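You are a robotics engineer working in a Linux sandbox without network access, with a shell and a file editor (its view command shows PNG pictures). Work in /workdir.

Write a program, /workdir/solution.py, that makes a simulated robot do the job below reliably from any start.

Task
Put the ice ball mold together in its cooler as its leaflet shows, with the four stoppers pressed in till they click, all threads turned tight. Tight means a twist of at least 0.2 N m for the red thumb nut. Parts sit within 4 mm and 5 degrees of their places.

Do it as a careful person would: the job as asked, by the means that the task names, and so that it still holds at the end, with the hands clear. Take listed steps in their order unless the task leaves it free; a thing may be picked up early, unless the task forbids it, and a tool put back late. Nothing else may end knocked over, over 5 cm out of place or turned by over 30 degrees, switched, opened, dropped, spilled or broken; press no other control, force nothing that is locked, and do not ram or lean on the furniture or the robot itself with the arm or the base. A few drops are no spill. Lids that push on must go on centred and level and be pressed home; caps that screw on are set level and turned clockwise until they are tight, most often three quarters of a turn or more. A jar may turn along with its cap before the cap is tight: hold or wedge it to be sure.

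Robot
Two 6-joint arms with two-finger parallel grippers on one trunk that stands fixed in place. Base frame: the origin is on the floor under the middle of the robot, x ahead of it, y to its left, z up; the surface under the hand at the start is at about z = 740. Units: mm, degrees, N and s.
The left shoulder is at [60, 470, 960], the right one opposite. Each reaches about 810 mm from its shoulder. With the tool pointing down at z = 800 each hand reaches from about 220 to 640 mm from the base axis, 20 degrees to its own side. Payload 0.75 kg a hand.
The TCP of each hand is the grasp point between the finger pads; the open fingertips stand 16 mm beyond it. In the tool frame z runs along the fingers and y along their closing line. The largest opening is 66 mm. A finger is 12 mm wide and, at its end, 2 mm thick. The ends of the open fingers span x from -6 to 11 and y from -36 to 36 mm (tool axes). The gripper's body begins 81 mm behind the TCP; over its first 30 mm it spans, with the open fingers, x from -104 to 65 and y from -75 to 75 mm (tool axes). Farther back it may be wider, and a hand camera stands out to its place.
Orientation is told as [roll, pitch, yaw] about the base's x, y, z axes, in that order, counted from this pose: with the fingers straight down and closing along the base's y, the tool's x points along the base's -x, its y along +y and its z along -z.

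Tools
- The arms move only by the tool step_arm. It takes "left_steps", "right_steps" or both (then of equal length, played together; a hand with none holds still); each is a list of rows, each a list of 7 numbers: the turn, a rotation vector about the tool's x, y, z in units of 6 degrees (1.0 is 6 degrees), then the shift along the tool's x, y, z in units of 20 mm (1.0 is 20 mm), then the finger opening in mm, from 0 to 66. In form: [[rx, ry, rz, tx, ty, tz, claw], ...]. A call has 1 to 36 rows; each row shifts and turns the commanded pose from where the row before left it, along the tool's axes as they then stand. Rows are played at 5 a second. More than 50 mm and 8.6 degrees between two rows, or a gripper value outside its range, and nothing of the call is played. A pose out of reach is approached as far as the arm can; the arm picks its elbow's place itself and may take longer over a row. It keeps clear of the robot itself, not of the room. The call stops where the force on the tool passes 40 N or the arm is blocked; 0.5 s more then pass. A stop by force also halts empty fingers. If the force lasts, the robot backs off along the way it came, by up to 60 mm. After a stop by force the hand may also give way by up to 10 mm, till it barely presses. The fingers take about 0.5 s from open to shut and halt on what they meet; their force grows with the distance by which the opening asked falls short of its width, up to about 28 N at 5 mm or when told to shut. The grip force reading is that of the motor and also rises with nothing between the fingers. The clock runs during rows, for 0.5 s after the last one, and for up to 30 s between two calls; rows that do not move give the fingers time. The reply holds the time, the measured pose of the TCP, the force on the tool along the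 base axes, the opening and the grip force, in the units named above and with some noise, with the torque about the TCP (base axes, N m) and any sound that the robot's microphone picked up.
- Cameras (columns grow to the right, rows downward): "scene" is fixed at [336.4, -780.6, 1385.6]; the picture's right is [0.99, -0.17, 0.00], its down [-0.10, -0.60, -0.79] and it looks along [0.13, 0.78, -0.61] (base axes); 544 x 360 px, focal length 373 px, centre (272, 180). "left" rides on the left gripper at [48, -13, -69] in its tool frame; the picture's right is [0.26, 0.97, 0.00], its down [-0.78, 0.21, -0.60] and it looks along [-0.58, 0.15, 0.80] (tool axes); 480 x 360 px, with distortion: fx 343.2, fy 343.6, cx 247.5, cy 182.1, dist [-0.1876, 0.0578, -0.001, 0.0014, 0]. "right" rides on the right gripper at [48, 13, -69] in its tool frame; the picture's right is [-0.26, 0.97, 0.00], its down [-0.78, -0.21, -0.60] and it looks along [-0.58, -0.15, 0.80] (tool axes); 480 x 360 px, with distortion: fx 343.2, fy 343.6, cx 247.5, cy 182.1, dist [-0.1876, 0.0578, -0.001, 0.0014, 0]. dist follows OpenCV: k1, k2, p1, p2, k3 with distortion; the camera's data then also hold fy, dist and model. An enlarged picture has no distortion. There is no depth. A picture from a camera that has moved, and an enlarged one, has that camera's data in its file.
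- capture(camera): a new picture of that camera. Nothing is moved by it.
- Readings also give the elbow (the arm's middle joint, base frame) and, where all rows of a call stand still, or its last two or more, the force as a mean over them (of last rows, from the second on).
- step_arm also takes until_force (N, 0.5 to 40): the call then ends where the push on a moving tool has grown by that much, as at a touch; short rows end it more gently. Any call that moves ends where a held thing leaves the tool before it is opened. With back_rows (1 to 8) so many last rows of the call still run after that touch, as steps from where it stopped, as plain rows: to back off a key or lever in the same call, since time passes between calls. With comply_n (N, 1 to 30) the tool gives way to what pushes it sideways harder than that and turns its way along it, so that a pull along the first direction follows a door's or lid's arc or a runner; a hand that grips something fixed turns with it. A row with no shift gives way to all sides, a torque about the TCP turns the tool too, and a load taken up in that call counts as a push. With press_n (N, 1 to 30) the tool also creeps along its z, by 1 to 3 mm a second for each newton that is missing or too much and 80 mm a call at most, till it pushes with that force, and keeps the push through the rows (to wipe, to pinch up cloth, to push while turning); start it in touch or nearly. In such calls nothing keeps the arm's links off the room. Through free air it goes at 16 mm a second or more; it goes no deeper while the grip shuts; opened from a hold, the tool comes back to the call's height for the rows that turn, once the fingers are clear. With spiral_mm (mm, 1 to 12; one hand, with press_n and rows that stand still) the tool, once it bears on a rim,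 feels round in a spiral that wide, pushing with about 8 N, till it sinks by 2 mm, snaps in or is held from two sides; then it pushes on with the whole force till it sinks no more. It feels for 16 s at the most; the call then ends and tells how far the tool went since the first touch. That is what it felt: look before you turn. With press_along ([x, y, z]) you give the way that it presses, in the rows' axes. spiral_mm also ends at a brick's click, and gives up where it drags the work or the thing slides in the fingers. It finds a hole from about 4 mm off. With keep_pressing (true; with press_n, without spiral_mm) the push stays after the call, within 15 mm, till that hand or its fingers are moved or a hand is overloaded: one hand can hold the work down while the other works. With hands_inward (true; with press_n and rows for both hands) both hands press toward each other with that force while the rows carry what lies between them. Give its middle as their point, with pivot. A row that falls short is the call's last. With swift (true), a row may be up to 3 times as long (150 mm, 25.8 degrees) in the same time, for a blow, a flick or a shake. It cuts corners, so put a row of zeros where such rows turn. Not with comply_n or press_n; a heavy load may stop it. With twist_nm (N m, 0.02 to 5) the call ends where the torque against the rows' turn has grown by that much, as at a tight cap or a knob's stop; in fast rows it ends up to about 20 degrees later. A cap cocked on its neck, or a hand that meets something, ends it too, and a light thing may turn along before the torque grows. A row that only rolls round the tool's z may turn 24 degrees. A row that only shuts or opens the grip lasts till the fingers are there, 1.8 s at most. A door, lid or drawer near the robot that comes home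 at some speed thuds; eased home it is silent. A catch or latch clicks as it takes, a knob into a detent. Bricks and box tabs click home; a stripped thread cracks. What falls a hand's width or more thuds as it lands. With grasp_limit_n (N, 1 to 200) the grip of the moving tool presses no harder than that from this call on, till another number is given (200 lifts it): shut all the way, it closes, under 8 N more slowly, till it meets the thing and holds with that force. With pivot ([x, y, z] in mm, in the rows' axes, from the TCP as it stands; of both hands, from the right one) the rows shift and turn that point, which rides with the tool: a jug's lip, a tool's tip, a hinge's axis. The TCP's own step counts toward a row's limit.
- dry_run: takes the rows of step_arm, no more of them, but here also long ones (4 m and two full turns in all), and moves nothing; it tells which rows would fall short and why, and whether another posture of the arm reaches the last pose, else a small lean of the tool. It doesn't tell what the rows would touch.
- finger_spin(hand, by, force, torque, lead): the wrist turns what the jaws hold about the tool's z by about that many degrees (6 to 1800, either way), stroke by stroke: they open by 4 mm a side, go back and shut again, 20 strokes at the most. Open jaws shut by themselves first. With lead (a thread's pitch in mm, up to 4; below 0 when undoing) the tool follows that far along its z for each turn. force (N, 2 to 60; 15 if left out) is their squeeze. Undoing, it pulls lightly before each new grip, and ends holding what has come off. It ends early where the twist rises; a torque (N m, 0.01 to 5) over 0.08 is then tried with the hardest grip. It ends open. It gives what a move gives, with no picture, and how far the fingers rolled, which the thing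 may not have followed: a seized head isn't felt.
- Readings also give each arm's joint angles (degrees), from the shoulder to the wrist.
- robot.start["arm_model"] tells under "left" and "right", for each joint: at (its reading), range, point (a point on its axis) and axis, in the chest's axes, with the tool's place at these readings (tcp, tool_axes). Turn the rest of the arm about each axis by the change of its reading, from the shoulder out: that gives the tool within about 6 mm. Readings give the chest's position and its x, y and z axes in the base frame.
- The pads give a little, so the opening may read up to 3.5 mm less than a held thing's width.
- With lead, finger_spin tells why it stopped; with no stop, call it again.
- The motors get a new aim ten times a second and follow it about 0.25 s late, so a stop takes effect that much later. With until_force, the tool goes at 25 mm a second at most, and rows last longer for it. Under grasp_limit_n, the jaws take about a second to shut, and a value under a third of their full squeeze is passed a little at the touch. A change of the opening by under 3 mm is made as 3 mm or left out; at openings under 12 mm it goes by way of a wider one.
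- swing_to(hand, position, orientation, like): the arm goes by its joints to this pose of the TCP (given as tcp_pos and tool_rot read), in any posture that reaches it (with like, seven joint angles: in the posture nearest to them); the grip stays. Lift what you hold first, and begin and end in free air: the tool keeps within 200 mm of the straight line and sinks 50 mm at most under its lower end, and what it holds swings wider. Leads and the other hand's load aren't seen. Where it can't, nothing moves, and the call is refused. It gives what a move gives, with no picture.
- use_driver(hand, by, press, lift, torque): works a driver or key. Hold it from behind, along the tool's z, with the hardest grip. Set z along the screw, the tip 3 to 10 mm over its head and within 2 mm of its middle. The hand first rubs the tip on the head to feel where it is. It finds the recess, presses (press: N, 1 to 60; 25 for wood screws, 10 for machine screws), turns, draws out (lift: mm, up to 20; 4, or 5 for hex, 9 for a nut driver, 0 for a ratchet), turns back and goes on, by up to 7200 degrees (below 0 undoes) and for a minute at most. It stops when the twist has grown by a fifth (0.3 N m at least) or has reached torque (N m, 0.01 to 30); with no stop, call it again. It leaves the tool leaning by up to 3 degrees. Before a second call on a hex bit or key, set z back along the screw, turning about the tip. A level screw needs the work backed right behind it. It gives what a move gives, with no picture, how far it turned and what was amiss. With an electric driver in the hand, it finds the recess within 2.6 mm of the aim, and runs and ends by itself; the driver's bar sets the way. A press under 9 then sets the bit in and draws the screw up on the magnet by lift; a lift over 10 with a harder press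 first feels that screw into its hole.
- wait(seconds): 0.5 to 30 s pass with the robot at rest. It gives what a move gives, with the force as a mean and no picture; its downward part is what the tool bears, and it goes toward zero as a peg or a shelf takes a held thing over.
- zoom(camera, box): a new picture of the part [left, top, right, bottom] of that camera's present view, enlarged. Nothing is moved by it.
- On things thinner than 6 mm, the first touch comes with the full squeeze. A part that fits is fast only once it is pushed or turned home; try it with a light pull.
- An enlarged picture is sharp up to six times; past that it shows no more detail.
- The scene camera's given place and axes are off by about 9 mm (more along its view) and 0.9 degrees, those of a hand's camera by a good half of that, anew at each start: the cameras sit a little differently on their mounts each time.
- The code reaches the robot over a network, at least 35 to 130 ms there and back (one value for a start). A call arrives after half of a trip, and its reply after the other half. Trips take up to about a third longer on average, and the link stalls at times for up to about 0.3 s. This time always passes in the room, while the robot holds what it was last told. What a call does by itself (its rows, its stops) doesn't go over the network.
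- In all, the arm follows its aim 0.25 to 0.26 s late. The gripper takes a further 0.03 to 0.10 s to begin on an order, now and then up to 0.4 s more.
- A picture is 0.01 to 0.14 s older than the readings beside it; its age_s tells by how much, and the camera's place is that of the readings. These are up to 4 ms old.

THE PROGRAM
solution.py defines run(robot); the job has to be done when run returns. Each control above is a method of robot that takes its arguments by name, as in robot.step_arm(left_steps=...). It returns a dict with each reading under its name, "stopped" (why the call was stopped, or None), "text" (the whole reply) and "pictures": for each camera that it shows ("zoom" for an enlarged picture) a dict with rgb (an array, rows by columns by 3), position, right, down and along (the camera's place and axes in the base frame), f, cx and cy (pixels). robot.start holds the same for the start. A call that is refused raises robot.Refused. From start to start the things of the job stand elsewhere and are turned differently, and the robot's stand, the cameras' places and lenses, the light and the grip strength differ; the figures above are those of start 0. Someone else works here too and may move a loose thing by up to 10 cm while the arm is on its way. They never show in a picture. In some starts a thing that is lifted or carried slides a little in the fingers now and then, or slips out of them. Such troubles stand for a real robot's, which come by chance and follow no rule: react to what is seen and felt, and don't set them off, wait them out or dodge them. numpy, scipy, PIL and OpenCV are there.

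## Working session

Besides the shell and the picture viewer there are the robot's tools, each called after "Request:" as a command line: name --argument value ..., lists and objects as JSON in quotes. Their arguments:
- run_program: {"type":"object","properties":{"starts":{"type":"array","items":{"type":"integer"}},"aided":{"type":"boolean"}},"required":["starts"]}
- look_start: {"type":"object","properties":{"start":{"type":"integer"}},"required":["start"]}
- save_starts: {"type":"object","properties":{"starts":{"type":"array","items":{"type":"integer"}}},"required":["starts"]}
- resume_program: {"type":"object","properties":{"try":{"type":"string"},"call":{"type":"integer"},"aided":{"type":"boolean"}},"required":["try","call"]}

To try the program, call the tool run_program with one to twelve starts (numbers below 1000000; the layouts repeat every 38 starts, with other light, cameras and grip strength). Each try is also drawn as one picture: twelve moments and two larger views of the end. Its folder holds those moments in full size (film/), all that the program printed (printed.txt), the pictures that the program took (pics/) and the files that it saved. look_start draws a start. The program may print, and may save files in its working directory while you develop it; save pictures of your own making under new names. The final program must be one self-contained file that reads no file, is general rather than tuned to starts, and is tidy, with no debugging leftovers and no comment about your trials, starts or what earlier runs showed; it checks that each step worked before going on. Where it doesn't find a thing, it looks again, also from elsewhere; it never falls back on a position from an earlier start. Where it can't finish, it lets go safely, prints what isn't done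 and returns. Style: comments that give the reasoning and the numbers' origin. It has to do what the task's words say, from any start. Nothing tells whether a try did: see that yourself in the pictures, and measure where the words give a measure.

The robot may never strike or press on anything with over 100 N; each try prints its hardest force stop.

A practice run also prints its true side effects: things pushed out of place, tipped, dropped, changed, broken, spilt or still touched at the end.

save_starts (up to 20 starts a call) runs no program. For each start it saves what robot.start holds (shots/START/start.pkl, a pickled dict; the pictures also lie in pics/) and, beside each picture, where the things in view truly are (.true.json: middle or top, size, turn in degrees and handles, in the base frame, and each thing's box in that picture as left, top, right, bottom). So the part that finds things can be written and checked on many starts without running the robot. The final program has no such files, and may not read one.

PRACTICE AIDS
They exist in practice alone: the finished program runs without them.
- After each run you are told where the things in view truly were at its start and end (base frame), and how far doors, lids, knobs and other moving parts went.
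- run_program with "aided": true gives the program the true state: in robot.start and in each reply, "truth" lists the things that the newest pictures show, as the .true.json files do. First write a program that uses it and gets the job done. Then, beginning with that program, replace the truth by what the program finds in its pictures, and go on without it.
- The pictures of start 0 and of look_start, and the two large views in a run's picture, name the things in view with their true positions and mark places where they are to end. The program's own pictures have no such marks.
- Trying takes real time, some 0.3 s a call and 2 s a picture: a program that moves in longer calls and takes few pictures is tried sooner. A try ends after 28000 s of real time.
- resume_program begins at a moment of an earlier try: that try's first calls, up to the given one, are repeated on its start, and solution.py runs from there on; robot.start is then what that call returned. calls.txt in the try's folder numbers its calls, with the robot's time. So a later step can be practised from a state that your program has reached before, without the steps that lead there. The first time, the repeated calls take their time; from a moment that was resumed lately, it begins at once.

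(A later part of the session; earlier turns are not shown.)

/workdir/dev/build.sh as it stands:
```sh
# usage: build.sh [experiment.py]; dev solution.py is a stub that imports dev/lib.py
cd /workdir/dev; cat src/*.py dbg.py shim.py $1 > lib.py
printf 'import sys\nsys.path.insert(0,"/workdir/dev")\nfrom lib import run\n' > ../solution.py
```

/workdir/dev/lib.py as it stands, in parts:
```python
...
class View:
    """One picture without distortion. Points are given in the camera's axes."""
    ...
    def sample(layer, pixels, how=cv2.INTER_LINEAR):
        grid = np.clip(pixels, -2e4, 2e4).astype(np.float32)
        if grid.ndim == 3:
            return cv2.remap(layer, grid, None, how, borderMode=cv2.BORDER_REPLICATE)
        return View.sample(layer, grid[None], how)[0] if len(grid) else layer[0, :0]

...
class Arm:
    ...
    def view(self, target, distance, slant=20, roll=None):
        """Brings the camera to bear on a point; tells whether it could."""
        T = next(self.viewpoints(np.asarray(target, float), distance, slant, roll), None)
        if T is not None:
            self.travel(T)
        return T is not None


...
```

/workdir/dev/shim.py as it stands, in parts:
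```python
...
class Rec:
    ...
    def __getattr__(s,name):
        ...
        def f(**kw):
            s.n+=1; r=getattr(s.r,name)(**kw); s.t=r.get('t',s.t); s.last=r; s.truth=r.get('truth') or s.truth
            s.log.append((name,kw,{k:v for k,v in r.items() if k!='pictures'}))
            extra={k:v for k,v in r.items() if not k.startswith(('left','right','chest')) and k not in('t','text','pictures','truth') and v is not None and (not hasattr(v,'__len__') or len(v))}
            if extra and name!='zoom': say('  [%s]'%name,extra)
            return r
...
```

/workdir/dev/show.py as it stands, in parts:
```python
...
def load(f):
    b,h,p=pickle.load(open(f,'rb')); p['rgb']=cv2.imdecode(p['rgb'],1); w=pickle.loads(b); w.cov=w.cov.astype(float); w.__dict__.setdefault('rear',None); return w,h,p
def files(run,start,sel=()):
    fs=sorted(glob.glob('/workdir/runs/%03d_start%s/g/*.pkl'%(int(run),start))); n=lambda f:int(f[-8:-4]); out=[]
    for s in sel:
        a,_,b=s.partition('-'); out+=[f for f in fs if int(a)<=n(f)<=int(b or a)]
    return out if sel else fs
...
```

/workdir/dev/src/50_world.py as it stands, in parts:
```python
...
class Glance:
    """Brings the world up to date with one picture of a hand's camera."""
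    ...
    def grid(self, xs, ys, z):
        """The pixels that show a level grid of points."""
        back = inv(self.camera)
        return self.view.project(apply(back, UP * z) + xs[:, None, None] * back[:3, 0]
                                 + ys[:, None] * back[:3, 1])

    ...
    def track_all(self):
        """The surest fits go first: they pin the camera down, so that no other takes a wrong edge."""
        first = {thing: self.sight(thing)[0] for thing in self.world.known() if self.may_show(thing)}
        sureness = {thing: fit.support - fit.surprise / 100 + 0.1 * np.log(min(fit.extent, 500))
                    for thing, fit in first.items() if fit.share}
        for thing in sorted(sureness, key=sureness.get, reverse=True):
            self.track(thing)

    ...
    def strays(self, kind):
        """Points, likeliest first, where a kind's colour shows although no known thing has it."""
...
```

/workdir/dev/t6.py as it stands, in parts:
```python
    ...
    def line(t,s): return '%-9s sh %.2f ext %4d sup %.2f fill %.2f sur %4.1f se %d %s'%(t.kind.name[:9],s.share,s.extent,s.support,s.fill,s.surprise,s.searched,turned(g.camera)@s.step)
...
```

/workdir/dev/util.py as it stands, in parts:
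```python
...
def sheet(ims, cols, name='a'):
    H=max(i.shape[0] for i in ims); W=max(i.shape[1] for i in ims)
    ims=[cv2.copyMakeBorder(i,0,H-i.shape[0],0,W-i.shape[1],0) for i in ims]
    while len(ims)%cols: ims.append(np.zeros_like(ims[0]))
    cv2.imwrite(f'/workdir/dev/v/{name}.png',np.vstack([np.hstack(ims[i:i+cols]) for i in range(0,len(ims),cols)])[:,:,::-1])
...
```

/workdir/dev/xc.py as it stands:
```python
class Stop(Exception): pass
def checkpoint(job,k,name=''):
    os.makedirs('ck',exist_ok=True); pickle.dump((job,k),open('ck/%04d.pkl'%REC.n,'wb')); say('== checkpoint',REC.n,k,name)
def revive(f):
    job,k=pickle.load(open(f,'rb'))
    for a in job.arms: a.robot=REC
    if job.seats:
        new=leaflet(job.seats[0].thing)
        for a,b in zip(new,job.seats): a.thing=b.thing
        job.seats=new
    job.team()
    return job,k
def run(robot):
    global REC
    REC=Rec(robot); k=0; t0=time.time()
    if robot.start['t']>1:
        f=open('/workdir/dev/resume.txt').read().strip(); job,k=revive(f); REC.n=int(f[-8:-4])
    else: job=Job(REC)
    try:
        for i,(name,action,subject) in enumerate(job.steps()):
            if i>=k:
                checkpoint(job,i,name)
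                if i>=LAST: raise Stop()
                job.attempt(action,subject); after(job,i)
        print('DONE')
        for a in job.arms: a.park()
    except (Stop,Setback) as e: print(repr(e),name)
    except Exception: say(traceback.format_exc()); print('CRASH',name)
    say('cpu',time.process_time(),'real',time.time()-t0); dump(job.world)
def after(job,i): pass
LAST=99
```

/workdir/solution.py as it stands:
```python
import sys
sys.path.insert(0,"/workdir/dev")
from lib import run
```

```bash
cd /workdir/dev; export OMP_NUM_THREADS=1 OPENBLAS_NUM_THREADS=1; cat > t13.py <<'E'
from show import *
for run,st in [(16,104),(16,39),(16,43),(16,45),(16,52),(16,60),(16,69),(16,78),(24,1),(24,11)]:
    fs=files(run,st)[16:19]
    for f in fs:
        w,h,p=load(f)
        if w.rear is None: continue
        for t in w.things: t.__dict__.setdefault('covered',False); t.__dict__.setdefault('shape',t.kind.shape)
        for t in w.all(*SMALL_PARTS): t.pose=None
        g=Glance(w,h,p); g.track_all(); t0=time.time()
        print(st,f[-8:-4],int(p['f']),{k.name[:5]:[tuple(q.astype(int).tolist()) for q in g.strays(k)] for k in PARTS if g.strays(k)},round(time.time()-t0,1))
E
python3 t13.py
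```

```text
1 0040 295 {'thumb': [(559, 271, 752)], 'stopp': [(556, 362, 763), (555, 404, 763), (555, 447, 763), (557, 320, 763)]} 0.3
1 0041 1614 {'dome': [(581, 289, 757)], 'thumb': [(559, 271, 752)], 'stopp': [(555, 318, 755)]} 0.1
1 0042 1789 {} 0.0
11 0040 295 {'thumb': [(545, 271, 752)], 'stopp': [(543, 321, 755), (544, 363, 755), (543, 448, 757), (543, 406, 755)]} 0.3
11 0041 1610 {'thumb': [(545, 271, 752)], 'stopp': [(544, 319, 763)]} 0.1
11 0042 1536 {'thumb': [(545, 269, 752)]} 0.1
```

```bash
cd /workdir/dev; sh build.sh xc.py
```

```text
(no output)
```

Request:
run_program --starts '[2,13,28,31]'

```text
start 2: the program ran to its end; ended at 2065 s after 786 calls; force stops 0; side effects: mo cooler on the floor; picture: runs/033_start2/film.png
truly, at the start (base frame, mm): mold cooler middle [499.0, 33.0, 768.0], turned 168.0 degrees; water pan middle [473.0, -175.0, 763.0], turned -90.0 degrees; mold carrier middle [637.0, -175.0, 789.0], turned -90.0 degrees; blue mold cup middle [475.0, 390.0, 766.0], turned -90.0 degrees; white mold dome middle [555.0, 390.0, 770.0], turned -90.0 degrees; blue mold cup middle [475.0, 323.0, 766.0], turned -90.0 degrees; white mold dome middle [555.0, 323.0, 770.0], turned -90.0 degrees; blue mold cup middle [475.0, 256.0, 766.0], turned -90.0 degrees; white mold dome middle [555.0, 256.0, 770.0], turned -90.0 degrees; blue mold cup middle [475.0, 189.0, 766.0], turned -90.0 degrees; white mold dome middle [555.0, 189.0, 770.0], turned -90.0 degrees; clamp plate middle [447.0, -328.0, 761.0], turned 7.0 degrees; cooler hood middle [625.0, -365.0, 808.0], turned -90.0 degrees; orange stopper middle [656.0, 413.0, 756.0], turned -131.0 degrees; orange stopper middle [618.0, 369.0, 756.0], turned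 72.0 degrees; orange stopper middle [605.0, 266.0, 756.0], turned 120.0 degrees
truly, at the end (base frame, mm): 
Setback('no cooler is to be found') fetching the cooler

start 13: the program ran to its end; ended at 1553 s after 1094 calls; force stops 1, the hardest at 46 N; side effects: none; picture: runs/033_start13/film.png
truly, at the start (base frame, mm): mold cooler middle [629.0, 82.0, 768.0], turned 12.0 degrees; water pan middle [479.0, -120.0, 763.0], turned -89.0 degrees; mold carrier middle [643.0, -118.0, 789.0], turned -89.0 degrees; blue mold cup middle [475.0, 440.0, 766.0], turned -90.0 degrees; white mold dome middle [555.0, 440.0, 770.0], turned -90.0 degrees; blue mold cup middle [475.0, 373.0, 766.0], turned -90.0 degrees; white mold dome middle [555.0, 373.0, 770.0], turned -90.0 degrees; blue mold cup middle [475.0, 306.0, 766.0], turned -90.0 degrees; white mold dome middle [555.0, 306.0, 770.0], turned -90.0 degrees; blue mold cup middle [475.0, 239.0, 766.0], turned -90.0 degrees; white mold dome middle [555.0, 239.0, 770.0], turned -90.0 degrees; clamp plate middle [441.0, -298.0, 761.0], turned -169.0 degrees; cooler hood middle [617.0, -291.0, 808.0], turned -89.0 degrees; orange stopper middle [603.0, 513.0, 748.0], turned -51.0 degrees; orange stopper middle [608.0, 240.0, 756.0], turned 68.0 degrees; orange stopper middle [635.0, 368.0, 761.0], turned -90.0 degrees
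truly, at the end (base frame, mm): mold cooler middle [347.0, 57.0, 768.0], turned 0.0 degrees; blue mold cup middle [314.0, 23.0, 799.0], turned -117.0 degrees; white mold dome middle [314.0, 23.0, 832.0], turned -77.0 degrees; blue mold cup middle [382.0, 24.0, 799.0], turned -59.0 degrees; white mold dome middle [314.0, 91.0, 832.0], turned 16.0 degrees; blue mold cup middle [382.0, 91.0, 799.0], turned 124.0 degrees; white mold dome middle [382.0, 91.0, 832.0], turned 1.0 degrees; blue mold cup middle [314.0, 91.0, 799.0], turned 13.0 degrees; white mold dome middle [382.0, 24.0, 832.0], turned 103.0 degrees; cooler hood middle [346.0, 57.0, 848.0], turned -90.0 degrees; orange stopper middle [314.0, 91.0, 858.0], turned 54.0 degrees; orange stopper middle [382.0, 24.0, 857.0], turned -132.0 degrees; orange stopper middle [314.0, 23.0, 857.0], turned -99.0 degrees; red thumb nut middle [409.0, 57.0, 854.0], turned -6.0 degrees; red thumb nut middle [287.0, 57.0, 854.0], turned 68.0 degrees; folded green t-shirt middle [539.0, -579.0, 769.0], turned -89.0 degrees
DONE

start 28: the program ran to its end; ended at 1916 s after 1095 calls; force stops 2, the hardest at 42 N; side effects: mo cooler on the floor; mo pan on the floor; mo cooler is still touched; mo carrier is still touched; mo nut2 is still touched; picture: runs/033_start28/film.png
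truly, at the start (base frame, mm): mold cooler middle [550.0, -14.0, 768.0], turned 84.0 degrees; water pan middle [415.0, -208.0, 763.0], turned -91.0 degrees; mold carrier middle [579.0, -212.0, 789.0], turned -91.0 degrees; blue mold cup middle [425.0, 340.0, 766.0], turned -90.0 degrees; white mold dome middle [505.0, 340.0, 770.0], turned -90.0 degrees; blue mold cup middle [425.0, 273.0, 766.0], turned -90.0 degrees; white mold dome middle [505.0, 273.0, 770.0], turned -90.0 degrees; blue mold cup middle [425.0, 206.0, 766.0], turned -90.0 degrees; white mold dome middle [505.0, 206.0, 770.0], turned -90.0 degrees; blue mold cup middle [425.0, 139.0, 766.0], turned -90.0 degrees; white mold dome middle [505.0, 139.0, 770.0], turned -90.0 degrees; clamp plate middle [391.0, -398.0, 761.0], turned -91.0 degrees; cooler hood middle [563.0, -401.0, 808.0], turned -91.0 degrees; orange stopper middle [578.0, 375.0, 756.0], turned 156.0 degrees; orange stopper middle [563.0, 315.0, 756.0], turned -133.0 degrees; orange stopper middle [558.0, 278.0, 756.0], turned -90.0 degrees
truly, at the end (base frame, mm): mold cooler middle [234.0, 28.0, 75.0], turned 81.0 degrees; blue mold cup middle [229.0, 112.0, 749.0], turned -76.0 degrees; white mold dome middle [260.0, 112.0, 760.0], turned -104.0 degrees; blue mold cup middle [199.0, 58.0, 823.0], turned 111.0 degrees; white mold dome middle [255.0, 46.0, 772.0], turned 23.0 degrees; blue mold cup middle [224.0, 45.0, 761.0], turned -76.0 degrees; white mold dome middle [235.0, 126.0, 823.0], turned 101.0 degrees; blue mold cup middle [203.0, 125.0, 811.0], turned 102.0 degrees; white mold dome middle [231.0, 58.0, 835.0], turned 14.0 degrees; cooler hood middle [563.0, -401.0, 808.0], turned -91.0 degrees; orange stopper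 middle [578.0, 375.0, 756.0], turned 156.0 degrees; orange stopper middle [563.0, 315.0, 756.0], turned -133.0 degrees; orange stopper middle [558.0, 278.0, 756.0], turned -90.0 degrees; orange stopper middle [614.0, 129.0, 756.0], turned 107.0 degrees; red thumb nut middle [287.0, 73.0, 753.0], turned -101.0 degrees; red thumb nut middle [107.0, 69.0, 147.0], turned -133.0 degrees
Setback('no thumb nut is to be found') setting a thumb nut in its place

start 31: the program ran to its end; ended at 258 s after 115 calls; force stops 0; side effects: none; picture: runs/033_start31/film.png
truly, at the start (base frame, mm): mold cooler middle [592.0, 110.0, 768.0], turned 5.0 degrees; water pan middle [394.0, -41.0, 763.0], turned -158.0 degrees; mold carrier middle [587.0, -75.0, 789.0], turned -90.0 degrees; blue mold cup middle [425.0, 490.0, 766.0], turned -90.0 degrees; white mold dome middle [505.0, 490.0, 770.0], turned -90.0 degrees; blue mold cup middle [425.0, 423.0, 766.0], turned -90.0 degrees; white mold dome middle [505.0, 423.0, 770.0], turned -90.0 degrees; blue mold cup middle [425.0, 356.0, 766.0], turned -90.0 degrees; white mold dome middle [505.0, 356.0, 770.0], turned -90.0 degrees; blue mold cup middle [392.0, 270.0, 766.0], turned -65.0 degrees; white mold dome middle [517.0, 242.0, 768.0], turned -102.0 degrees; clamp plate middle [403.0, -265.0, 761.0], turned -90.0 degrees; cooler hood middle [575.0, -265.0, 808.0], turned -90.0 degrees; orange stopper middle [637.0, 529.0, 748.0], turned -57.0 degrees; orange stopper middle [585.0, 460.0, 761.0], turned -90.0 degrees; orange stopper middle [585.0, 418.0, 761.0], turned -90.0 degrees
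truly, at the end (base frame, mm): mold cooler middle [346.0, 149.0, 768.0], turned 1.0 degrees; water pan middle [394.0, -41.0, 763.0], turned -158.0 degrees; mold carrier middle [587.0, -75.0, 789.0], turned -90.0 degrees; blue mold cup middle [425.0, 490.0, 766.0], turned -90.0 degrees; white mold dome middle [505.0, 490.0, 770.0], turned -90.0 degrees; blue mold cup middle [425.0, 423.0, 766.0], turned -90.0 degrees; white mold dome middle [505.0, 423.0, 770.0], turned -90.0 degrees; blue mold cup middle [425.0, 356.0, 766.0], turned -90.0 degrees; white mold dome middle [505.0, 356.0, 770.0], turned -90.0 degrees; blue mold cup middle [392.0, 270.0, 766.0], turned -64.0 degrees; white mold dome middle [465.0, 292.0, 770.0], turned 156.0 degrees; clamp plate middle [403.0, -265.0, 761.0], turned -90.0 degrees; cooler hood middle [575.0, -265.0, 808.0], turned -90.0 degrees; orange stopper middle [637.0, 529.0, 748.0], turned -57.0 degrees; orange stopper middle [585.0, 460.0, 761.0], turned -90.0 degrees; orange stopper middle [585.0, 418.0, 761.0], turned -90.0 degrees
Setback('no hand gets at the water pan') setting a water pan in its place
```

```bash
cd /workdir/runs; cat > ../dev/lg <<'E'
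#!/bin/sh
# lg RUN START [pattern to drop]
grep -vE "sees|miss |down |load |try |height |press |above |${3:-zzzz}" /workdir/runs/$(printf %03d $1)_start$2/log.txt | sed '/cpu /q' | cut -c1-190
E
chmod +x ../dev/lg; ../dev/lg 33 2 | head -40; echo; ../dev/lg 33 28 "rests|took|checkpoint" | head -60; grep cpu 033*/log.txt
```

```text
   0    0 == checkpoint 0 0 finding the parts
  44  102    locate thumb nut [680.73 136.42 744.8 ] (array([678.49, 140.86, 747.84]), 11)
  48  112    locate thumb nut [628.19 191.27 752.8 ] (array([620.81, 186.65, 754.69]), 1)
  52  122    locate stopper [641.71 269.92 757.5 ] (array([639.76, 271.74, 761.45]), 6)
  56  131    locate stopper [609.33 259.23 753.5 ] (array([609.32, 262.05, 755.66]), 90)
  60  142    locate stopper [621.9  363.66 753.5 ] (array([623.5 , 365.14, 754.94]), 91)
  64  152    locate stopper [663.36 412.02 753.5 ] (array([662.29, 408.96, 755.47]), 90)
  64  152 == checkpoint 64 1 fetching the cooler
  71  168    took cooler gap 12.7 [ 0.04  0.58 -1.75 -0.23 -0.06 -0.  ]
  76  181   [step_arm] {'heard': 'thud, thud'}
  78  184 SETBACK the cooler hasn't come along
  88  203    locate cooler [238.04  50.66 764.  ] not there
  95  225    locate cooler [273.68 -29.79 764.  ] not there
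 107  259    locate cooler [279.3  -84.79 764.  ] not there
 115  290    locate cooler [276.97  91.98 764.  ] not there
 125  318    locate cooler [312.43 185.01 764.  ] not there
 149  382    locate cooler [ 289.41 -194.02  764.  ] not there
 196  492 SETBACK no cooler is to be found
 206  516    locate cooler [238.92  50.63 764.  ] not there
 213  540    locate cooler [274.26 -30.44 764.  ] not there
 225  575    locate cooler [278.93 -85.73 764.  ] not there
 233  606    locate cooler [276.69  91.83 764.  ] not there
 243  634    locate cooler [312.68 184.56 764.  ] not there
 267  699    locate cooler [ 289.71 -193.79  764.  ] not there
 314  809 SETBACK no cooler is to be found
 324  832    locate cooler [238.4   49.04 764.  ] not there
 331  856    locate cooler [274.72 -30.49 764.  ] not there
 343  891    locate cooler [279.64 -85.97 764.  ] not there
 351  922    locate cooler [276.84  91.62 764.  ] not there
 361  952    locate cooler [312.36 183.81 764.  ] not there
 385 1016    locate cooler [ 289.03 -194.32  764.  ] not there
 432 1126 SETBACK no cooler is to be found
 442 1150    locate cooler [238.79  48.58 764.  ] not there
 449 1174    locate cooler [274.8  -30.69 764.  ] not there
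 461 1208    locate cooler [279.89 -86.57 764.  ] not there
 469 1239    locate cooler [277.56  91.31 764.  ] not there
 479 1267    locate cooler [312.8  183.84 764.  ] not there
 503 1331    locate cooler [ 290.7  -194.61  764.  ] not there
 550 1441 SETBACK no cooler is to be found
 560 1464    locate cooler [239.37  49.46 764.  ] not there

  44  101    locate thumb nut [590.34 177.53 752.8 ] (array([587.66, 179.89, 755.14]), 1)
  48  111    locate stopper [563.22 280.34 753.5 ] (array([560.19, 280.53, 756.21]), 89)
  52  120    locate stopper [564.87 318.2  753.5 ] (array([564.53, 317.36, 756.51]), 90)
  56  130    locate stopper [583.1  379.39 745.5 ] (array([579.38, 377.88, 756.2 ]), 89)
  60  143    locate stopper [632.38 129.06 745.5 ] (array([616.86, 131.3 , 756.47]), 90)
  66  157    locate thumb nut [576.53 132.1  752.8 ] (array([575.77, 137.19, 755.48]), 0)
  84  202 plan water pan right 0.3 [ 419.31 -207.96  748.4 ] 1 lean 1 0 to [342.09   6.67 749.95] False
 126  255 plan carrier right 0.2 [ 584.02 -210.17  747.78] 0 lean 5 5 to [342.07   6.33 779.76] False
 155  295 plan cup left 0.8 [426.4  207.19 747.74] 0 lean 10 10 to [376.14 -27.42 780.89] False
 202  360 SETBACK the cup doesn't sit in its place
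 202  360 plan cup right 0.8 [379.11 -25.6  783.71] 2 lean 2 0 to [377.46 -25.   780.95] False
 205  373 SETBACK the cup isn't where it was
 205  373 plan cup right 0.6 [378.52 -12.66 783.6 ] 2 lean 3 5 to [377.48 -24.98 780.94] False
 237  416 SETBACK the cup doesn't sit in its place
 240  424 plan cup right 0.7 [378.95 -25.52 783.71] 3 lean 2 5 to [377.06 -23.63 780.82] False
 310  498 plan cup left 0.4 [426.26 274.6  748.35] 0 lean 5 5 to [308.97 -16.06 780.96] False
 344  550 plan cup left 0.4 [425.69 342.13 748.1 ] 0 lean 0 0 to [376.66  52.94 780.91] False
 374  587 plan cup left 1.2 [427.3  140.67 748.21] 0 lean 0 0 to [308.63  52.41 780.97] False
 404  625 plan dome left 0.2 [506.31 275.47 747.96] 0 lean 10 10 to [378.33 -15.68 810.19] False
 435  664 plan dome left 0.0 [507.19 141.22 748.02] 0 lean 0 0 to [309.63 -15.58 810.06] False
 466  706 plan dome left 0.0 [505.63 342.56 747.89] 0 lean 0 0 to [377.5   52.76 809.85] False
 497  745 plan dome left 0.0 [506.63 208.29 748.  ] 0 lean 0 0 to [308.76  52.75 809.84] False
 528  784 plan clamp plate right 0.7 [ 396.7  -397.5   747.88] 0 lean 5 5 to [343.03  18.88 840.99] False
 561  836 plan thumb nut left 1.6 [587.18 180.85 747.21] 1 lean 11 10 to [404.04  19.42 846.35] False
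 609  904   [step_arm] {'stopped': 'stopped in row 6 (left hand): the held thing left the tool; the commanded pose is now the measured one', 'stopped in row 6 (left hand)': 'the held thing l
 609  904 SETBACK the left arm stopped: stopped in row 6 (left hand): the held thing left the tool; the commanded pose is now the measured one
 669  996 plan thumb nut left 1.9 [575.47 137.77 747.39] 0 lean 15 15 to [282.79  18.08 846.35] False
 727 1054 SETBACK the thumb nut doesn't go into its place
 740 1072 plan thumb nut left 1.8 [328.25 150.56 737.94] 4 lean 6 10 to [282.76  18.06 846.36] False
 770 1109   [step_arm] {'heard': 'thud, thud, thud'}
 774 1112 SETBACK the thumb nut doesn't sit in its place
 783 1132    locate thumb nut [236.67 107.2  744.8 ] not there
 787 1145    locate thumb nut [403.1   16.48 850.8 ] (array([414.09,  11.6 , 853.9 ]), 0)
 787 1145 plan thumb nut left 2.1 [414.08  11.61 846.25] 0 lean 10 10 to [292.25  19.99 846.35] False
 810 1179 SETBACK the left hand doesn't get to its place
 814 1187   [step_arm] {'stopped': 'stopped in row 15 (left hand): the force on the tool passed its limit at 41 N (the readings are from after the stop); the commanded pose is now the measur
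 814 1187 SETBACK the left arm stopped: stopped in row 15 (left hand): the force on the tool passed its limit at 41 N (the readings are from after the stop); the commanded pose is now the me
 815 1189   [step_arm] {'stops so far': '1, the hardest at 41 N'}
 816 1192   [step_arm] {'stops so far': '1, the hardest at 41 N'}
 818 1193   [swing_to] {'stops so far': '1, the hardest at 41 N'}
 819 1196   [step_arm] {'stopped': 'stopped in row 12 (left hand): the force on the tool passed its limit at 42 N (the readings are from after the stop); the commanded pose is now the measur
 819 1196 SETBACK the left arm stopped: stopped in row 12 (left hand): the force on the tool passed its limit at 42 N (the readings are from after the stop); the commanded pose is now the me
 820 1197   [step_arm] {'stops so far': '2, the hardest at 42 N'}
 821 1200   [step_arm] {'stops so far': '2, the hardest at 42 N'}
 822 1202   [step_arm] {'stops so far': '2, the hardest at 42 N'}
 823 1203   [step_arm] {'stops so far': '2, the hardest at 42 N'}
 824 1208   [step_arm] {'stops so far': '2, the hardest at 42 N'}
 825 1208   [swing_to] {'stops so far': '2, the hardest at 42 N'}
 826 1212   [step_arm] {'stops so far': '2, the hardest at 42 N'}
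 828 1215   [step_arm] {'stops so far': '2, the hardest at 42 N'}
 830 1220   [step_arm] {'stops so far': '2, the hardest at 42 N'}
 831 1220    locate thumb nut [379.4  181.45 744.8 ] not there
 832 1224   [step_arm] {'stops so far': '2, the hardest at 42 N'}
 834 1227   [step_arm] {'stops so far': '2, the hardest at 42 N'}
 836 1232   [step_arm] {'stops so far': '2, the hardest at 42 N'}
 837 1232    locate thumb nut [294.    93.82 786.8 ] not there
 838 1237   [step_arm] {'stops so far': '2, the hardest at 42 N'}
 840 1240   [step_arm] {'stops so far': '2, the hardest at 42 N'}
 842 1245   [step_arm] {'stops so far': '2, the hardest at 42 N'}
 843 1245    locate thumb nut [377.74 180.84 744.8 ] not there
033_start13/log.txt:1094 1553 cpu 93.136253037 real 3311.256517648697
033_start2/log.txt: 786 2065 cpu 205.051452792 real 2640.15327835083
033_start28/log.txt:1095 1915 cpu 150.647778604 real 8197.960728645325
033_start31/log.txt: 115  258 cpu 30.513127469 real 372.5335991382599
```

```bash
cd /workdir/dev; export OMP_NUM_THREADS=1 OPENBLAS_NUM_THREADS=1; cat > t14.py <<'E'
from show import *
def survey(run,st):
    fs=files(run,st); w=load(fs[16])[0]; G=[]
    for t in w.things: t.__dict__.setdefault('covered',False); t.__dict__.setdefault('shape',t.kind.shape)
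    for f in fs[:16]:
        w0,h,p=load(f); w.joints=dict(w0.joints); G.append((Glance(w,h,p),p))
    return w,G
if __name__=='__main__':
  ims=[]
  for run,st in [(33,2),(33,13),(33,28),(24,11)]:
    w,G=survey(run,st); xs=np.arange(800,100,-3.); ys=np.arange(800,-800,-3.); tot=0; n=0
    for g,p in G:
        px=g.grid(xs,ys,740); m=View.sample(g.view.clear,px)[...,None].astype(float); tot=tot+m*View.sample(p['rgb'],px); n=n+m
    im=(tot/(n+1e-6)).astype(np.uint8)
    for x in (200,300,400): cv2.line(im,(0,(800-x)//3),(12,(800-x)//3),(255,255,0)); cv2.line(im,(260,(800-x)//3),(272,(800-x)//3),(255,255,0))
    ims.append(im)
  sheet(ims,2)
E
python3 t14.py
```

```text
(no output)
```

View /workdir/dev/v/a.png

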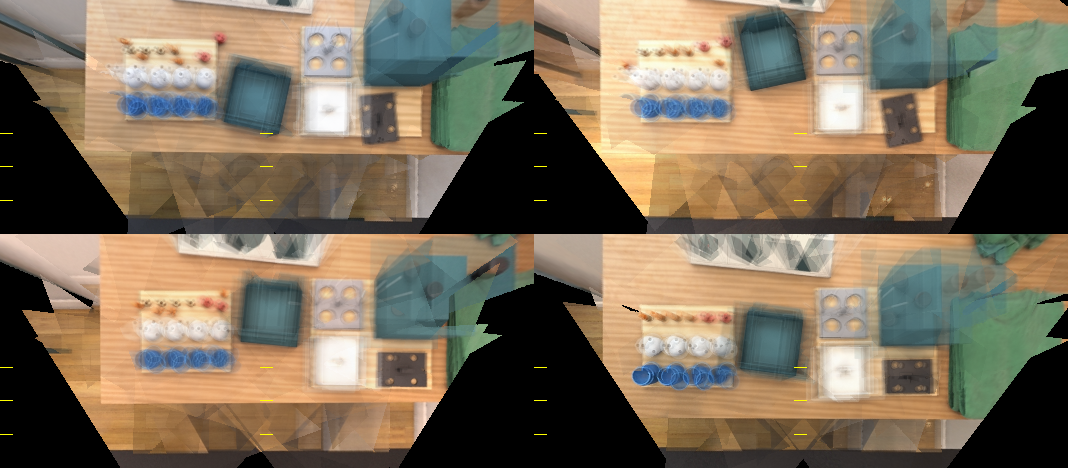

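```bash
cd /workdir/dev; sed -i "s/k not in('t','text','pictures','truth')/k not in('t','text','pictures','truth','stops so far') and not k.startswith('stopped ')/" shim.py; ./lg 33 13 "rests|took|checkpoint|stops so far" | cut -c1-150 | tail -62; grep -E "press |height (st|ho)" ../runs/033_start13/log.txt | cut -c1-90 | head -40
```

```text
  44  100    locate thumb nut [652.08 282.23 752.8 ] (array([649.  , 284.24, 755.84]), 1)
  48  110    locate stopper [635.   328.26 757.5 ] (array([633.88, 329.44, 762.46]), 0)
  52  120    locate stopper [598.24 514.64 745.5 ] (array([602.01, 517.16, 750.79]), 91)
  56  131    locate stopper [634.56 370.98 757.5 ] (array([634.3 , 371.49, 762.81]), 2)
  60  141    locate stopper [605.91 239.74 753.5 ] (array([606.64, 242.83, 756.55]), 90)
  66  156    locate thumb nut [665.15 217.35 752.8 ] (array([662.18, 223.5 , 756.01]), 1)
  81  194 plan water pan right 1.3 [ 478.61 -118.44  748.05] 1 lean 15 15 to [341.04  58.53 749.93] False
 114  242 SETBACK the water pan doesn't sit in its place
 121  264    locate water pan [ 254.69 -284.57  753.35] not there
 125  275 plan carrier right 4.3 [ 642.39 -116.23  747.93] 0 lean 35 35 to [341.97  58.8  779.77] False
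 158  327 plan cup left 0.5 [473.6  375.24 748.1 ] 0 lean 0 0 to [378.03  27.09 780.83] False
 188  370 plan cup left 0.5 [473.72 442.48 747.85] 0 lean 5 5 to [310.49  24.02 780.77] False
 215  408 plan cup left 0.4 [473.59 307.91 748.07] 0 lean 0 0 to [374.62  94.85 780.76] False
 244  445 plan cup left 1.3 [473.46 240.77 748.11] 0 lean 10 10 to [306.94  90.13 780.89] False
 274  481 plan dome left 0.0 [553.47 240.78 748.03] 0 lean 0 0 to [378.36  26.2  810.05] False
 305  524 plan dome left 0.0 [553.59 442.21 748.04] 0 lean 0 0 to [310.64  21.75 809.88] False
 335  567 plan dome left 0.0 [553.49 307.84 747.97] 0 lean 0 0 to [375.41  93.97 809.88] False
 361  594 plan dome left 0.0 [553.52 375.02 747.82] 0 lean 0 0 to [306.53  89.63 809.8 ] False
 391  631 plan clamp plate right 3.3 [ 438.78 -297.42  747.96] 0 lean 10 10 to [342.53  57.85 840.89] False
 428  680 plan thumb nut left 1.9 [648.51 282.45 747.48] 1 lean 15 15 to [403.52  61.01 846.29] False
 533  838 plan thumb nut left 2.5 [661.4  221.57 747.84] 0 lean 25 25 to [285.19  57.41 846.27] False
 638  991    wrench [ 0.    0.   -0.01  0.05  0.04  0.02  0.01  0.04  0.03  0.04  0.03  0.03  0.06]
 661 1016    wrench [ 0.07  0.06  0.04  0.06  0.05  0.14  0.06  0.1   0.11  0.05  0.06 -0.04 -0.05]
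 684 1042    wrench [0.06 0.04 0.01 0.06 0.1  0.1  0.09 0.06 0.11 0.06 0.06 0.01 0.06]
 708 1068    wrench [ 0.12  0.08  0.15  0.14 -0.01 -0.04 -0.06  0.01  0.03 -0.03  0.03  0.1   0.05]
 728 1093    wrench [ 0.06  0.08  0.07  0.09  0.06  0.05  0.11  0.07 -0.    0.05  0.    0.05  0.43]
 742 1110    wrench [0.18 0.12 0.32 0.34 0.37 0.44]
 759 1129    wrench [0.48 0.41 0.22 0.23 0.6  0.4 ]
 761 1131 plan stopper left 1.2 [634.19 369.61 749.93] 1 lean 6 5 to [378.39  24.13 845.96] False
 791 1167 plan stopper left 1.3 [633.63 327.56 750.16] 0 lean 10 10 to [310.75  24.31 845.86] False
 824 1206 plan stopper left 7.1 [610.69 522.31 748.9 ] 91 lean 26 65 to [379.03  91.95 845.85] False
 856 1246 plan stopper left 8.3 [611.2  251.48 755.94] 90 lean 33 20 to [359. 184. 748.] True
 879 1285 plan stopper left 3.9 [359.44 183.88 747.74] 90 lean 10 10 to [359. 184. 748.] True
 898 1306 plan stopper left 27.7 [359.36 183.69 747.61] 89 lean 28 65 to [311.4   92.41 845.8 ] False
 904 1316 SETBACK the left arm stopped: stopped in row 6 (left hand): the force on the tool passed its limit at 46 N (the readings are from after the 
 907 1320 plan stopper left 4.0 [359.5  183.78 747.28] 89 lean 10 10 to [359. 184. 748.] True
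 926 1343 plan stopper left 3.9 [359.44 184.64 747.71] 89 lean 10 10 to [359. 184. 748.] True
 943 1363 plan stopper left 27.6 [358.87 184.55 747.72] 90 lean 29 65 to [311.39  92.42 845.8 ] False
1034 1466 plan hood right 1.0 [ 615.04 -291.23  748.14] 0 lean 25 25 to [345.2   58.22 787.52] False
1094 1553 cpu 93.136253037 real 3311.256517648697
 980 1414    height stopper [0.34 1.3  0.04]
 985 1419    press 6 [-0.34 -0.16 -1.7 ] [1.8, -2.5, 6.9]
 986 1420    press 12 [-0.88 -0.15 -3.97] [5.6, -8.7, 10.3]
 987 1422    press 18 [-1.08  0.17 -4.23] [1.9, -3.3, 10.0]
 988 1423    press 24 [-0.99 -0.23 -1.96] [0.8, -1.1, 20.8]
 992 1426    height stopper [ 0.08 -0.01  0.1 ]
 995 1428    height stopper [0.79 1.16 0.02]
 998 1432    press 6 [-0.78  0.44 -0.62] [0.6, -2.6, 7.1]
 999 1433    press 12 [-1.15  0.69 -2.52] [1.1, -2.5, 10.9]
1000 1434    press 18 [-6.27  0.4  -5.93] [-7.8, 8.2, 8.5]
1001 1435    press 24 [-8.06 -0.56 -3.67] [-1.1, -2.4, 23.3]
1005 1438    height stopper [ 0.93 -0.11  0.07]
1008 1441    height stopper [0.11 1.42 0.02]
1012 1446    press 6 [ 0.02 -0.39 -1.14] [2.1, -1.9, 5.2]
1013 1447    press 12 [-0.29  0.2  -2.5 ] [-4.0, 4.4, 8.4]
1014 1448    press 18 [ 0.32 -0.11 -3.07] [0.9, -1.2, 9.0]
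1015 1449    press 24 [ 0.83 -0.52 -2.81] [-1.6, 2.3, 18.1]
1019 1452    height stopper [0.22 0.04 0.11]
1022 1454    height stopper [0.31 1.43 0.03]
1026 1459    press 6 [-0.72  0.07 -0.48] [1.6, -1.3, 8.0]
1027 1460    press 12 [-0.88  0.43 -2.16] [-0.8, 0.5, 5.7]
1028 1461    press 18 [-1.32  0.41 -3.59] [-0.1, -0.9, 7.4]
1029 1462    press 24 [-4.56  0.33 -6.41] [-0.5, -2.0, 14.8]
1030 1464    press 30 [-8.12 -0.16 -4.64] [-6.4, 5.0, 28.3]
1034 1466    height stopper [0.16 0.01 0.08]
1080 1530    height hood [0.36 3.22 0.27]
1082 1533    press 6 [ 0.99 -0.54  0.5 ] [-4.7, 6.7, 4.2]
1083 1534    press 12 [ 0.88 -0.58  0.51] [-1.3, 0.9, 7.0]
1084 1535    press 18 [ 0.8  -0.49  0.29] [-0.6, 2.1, 11.4]
1085 1536    press 24 [ 0.05  0.25 -2.52] [5.2, -6.9, 19.0]
1086 1537    press 30 [ 0.02  0.29 -2.63] [4.1, -5.8, 24.0]
1087 1538    press 36 [ 0.03  0.19 -2.69] [-0.4, -0.4, 29.1]
1088 1539    press 42 [ 0.03  0.19 -2.77] [-2.0, 3.5, 34.1]
1092 1542    height hood [0.49 0.41 0.26]
```

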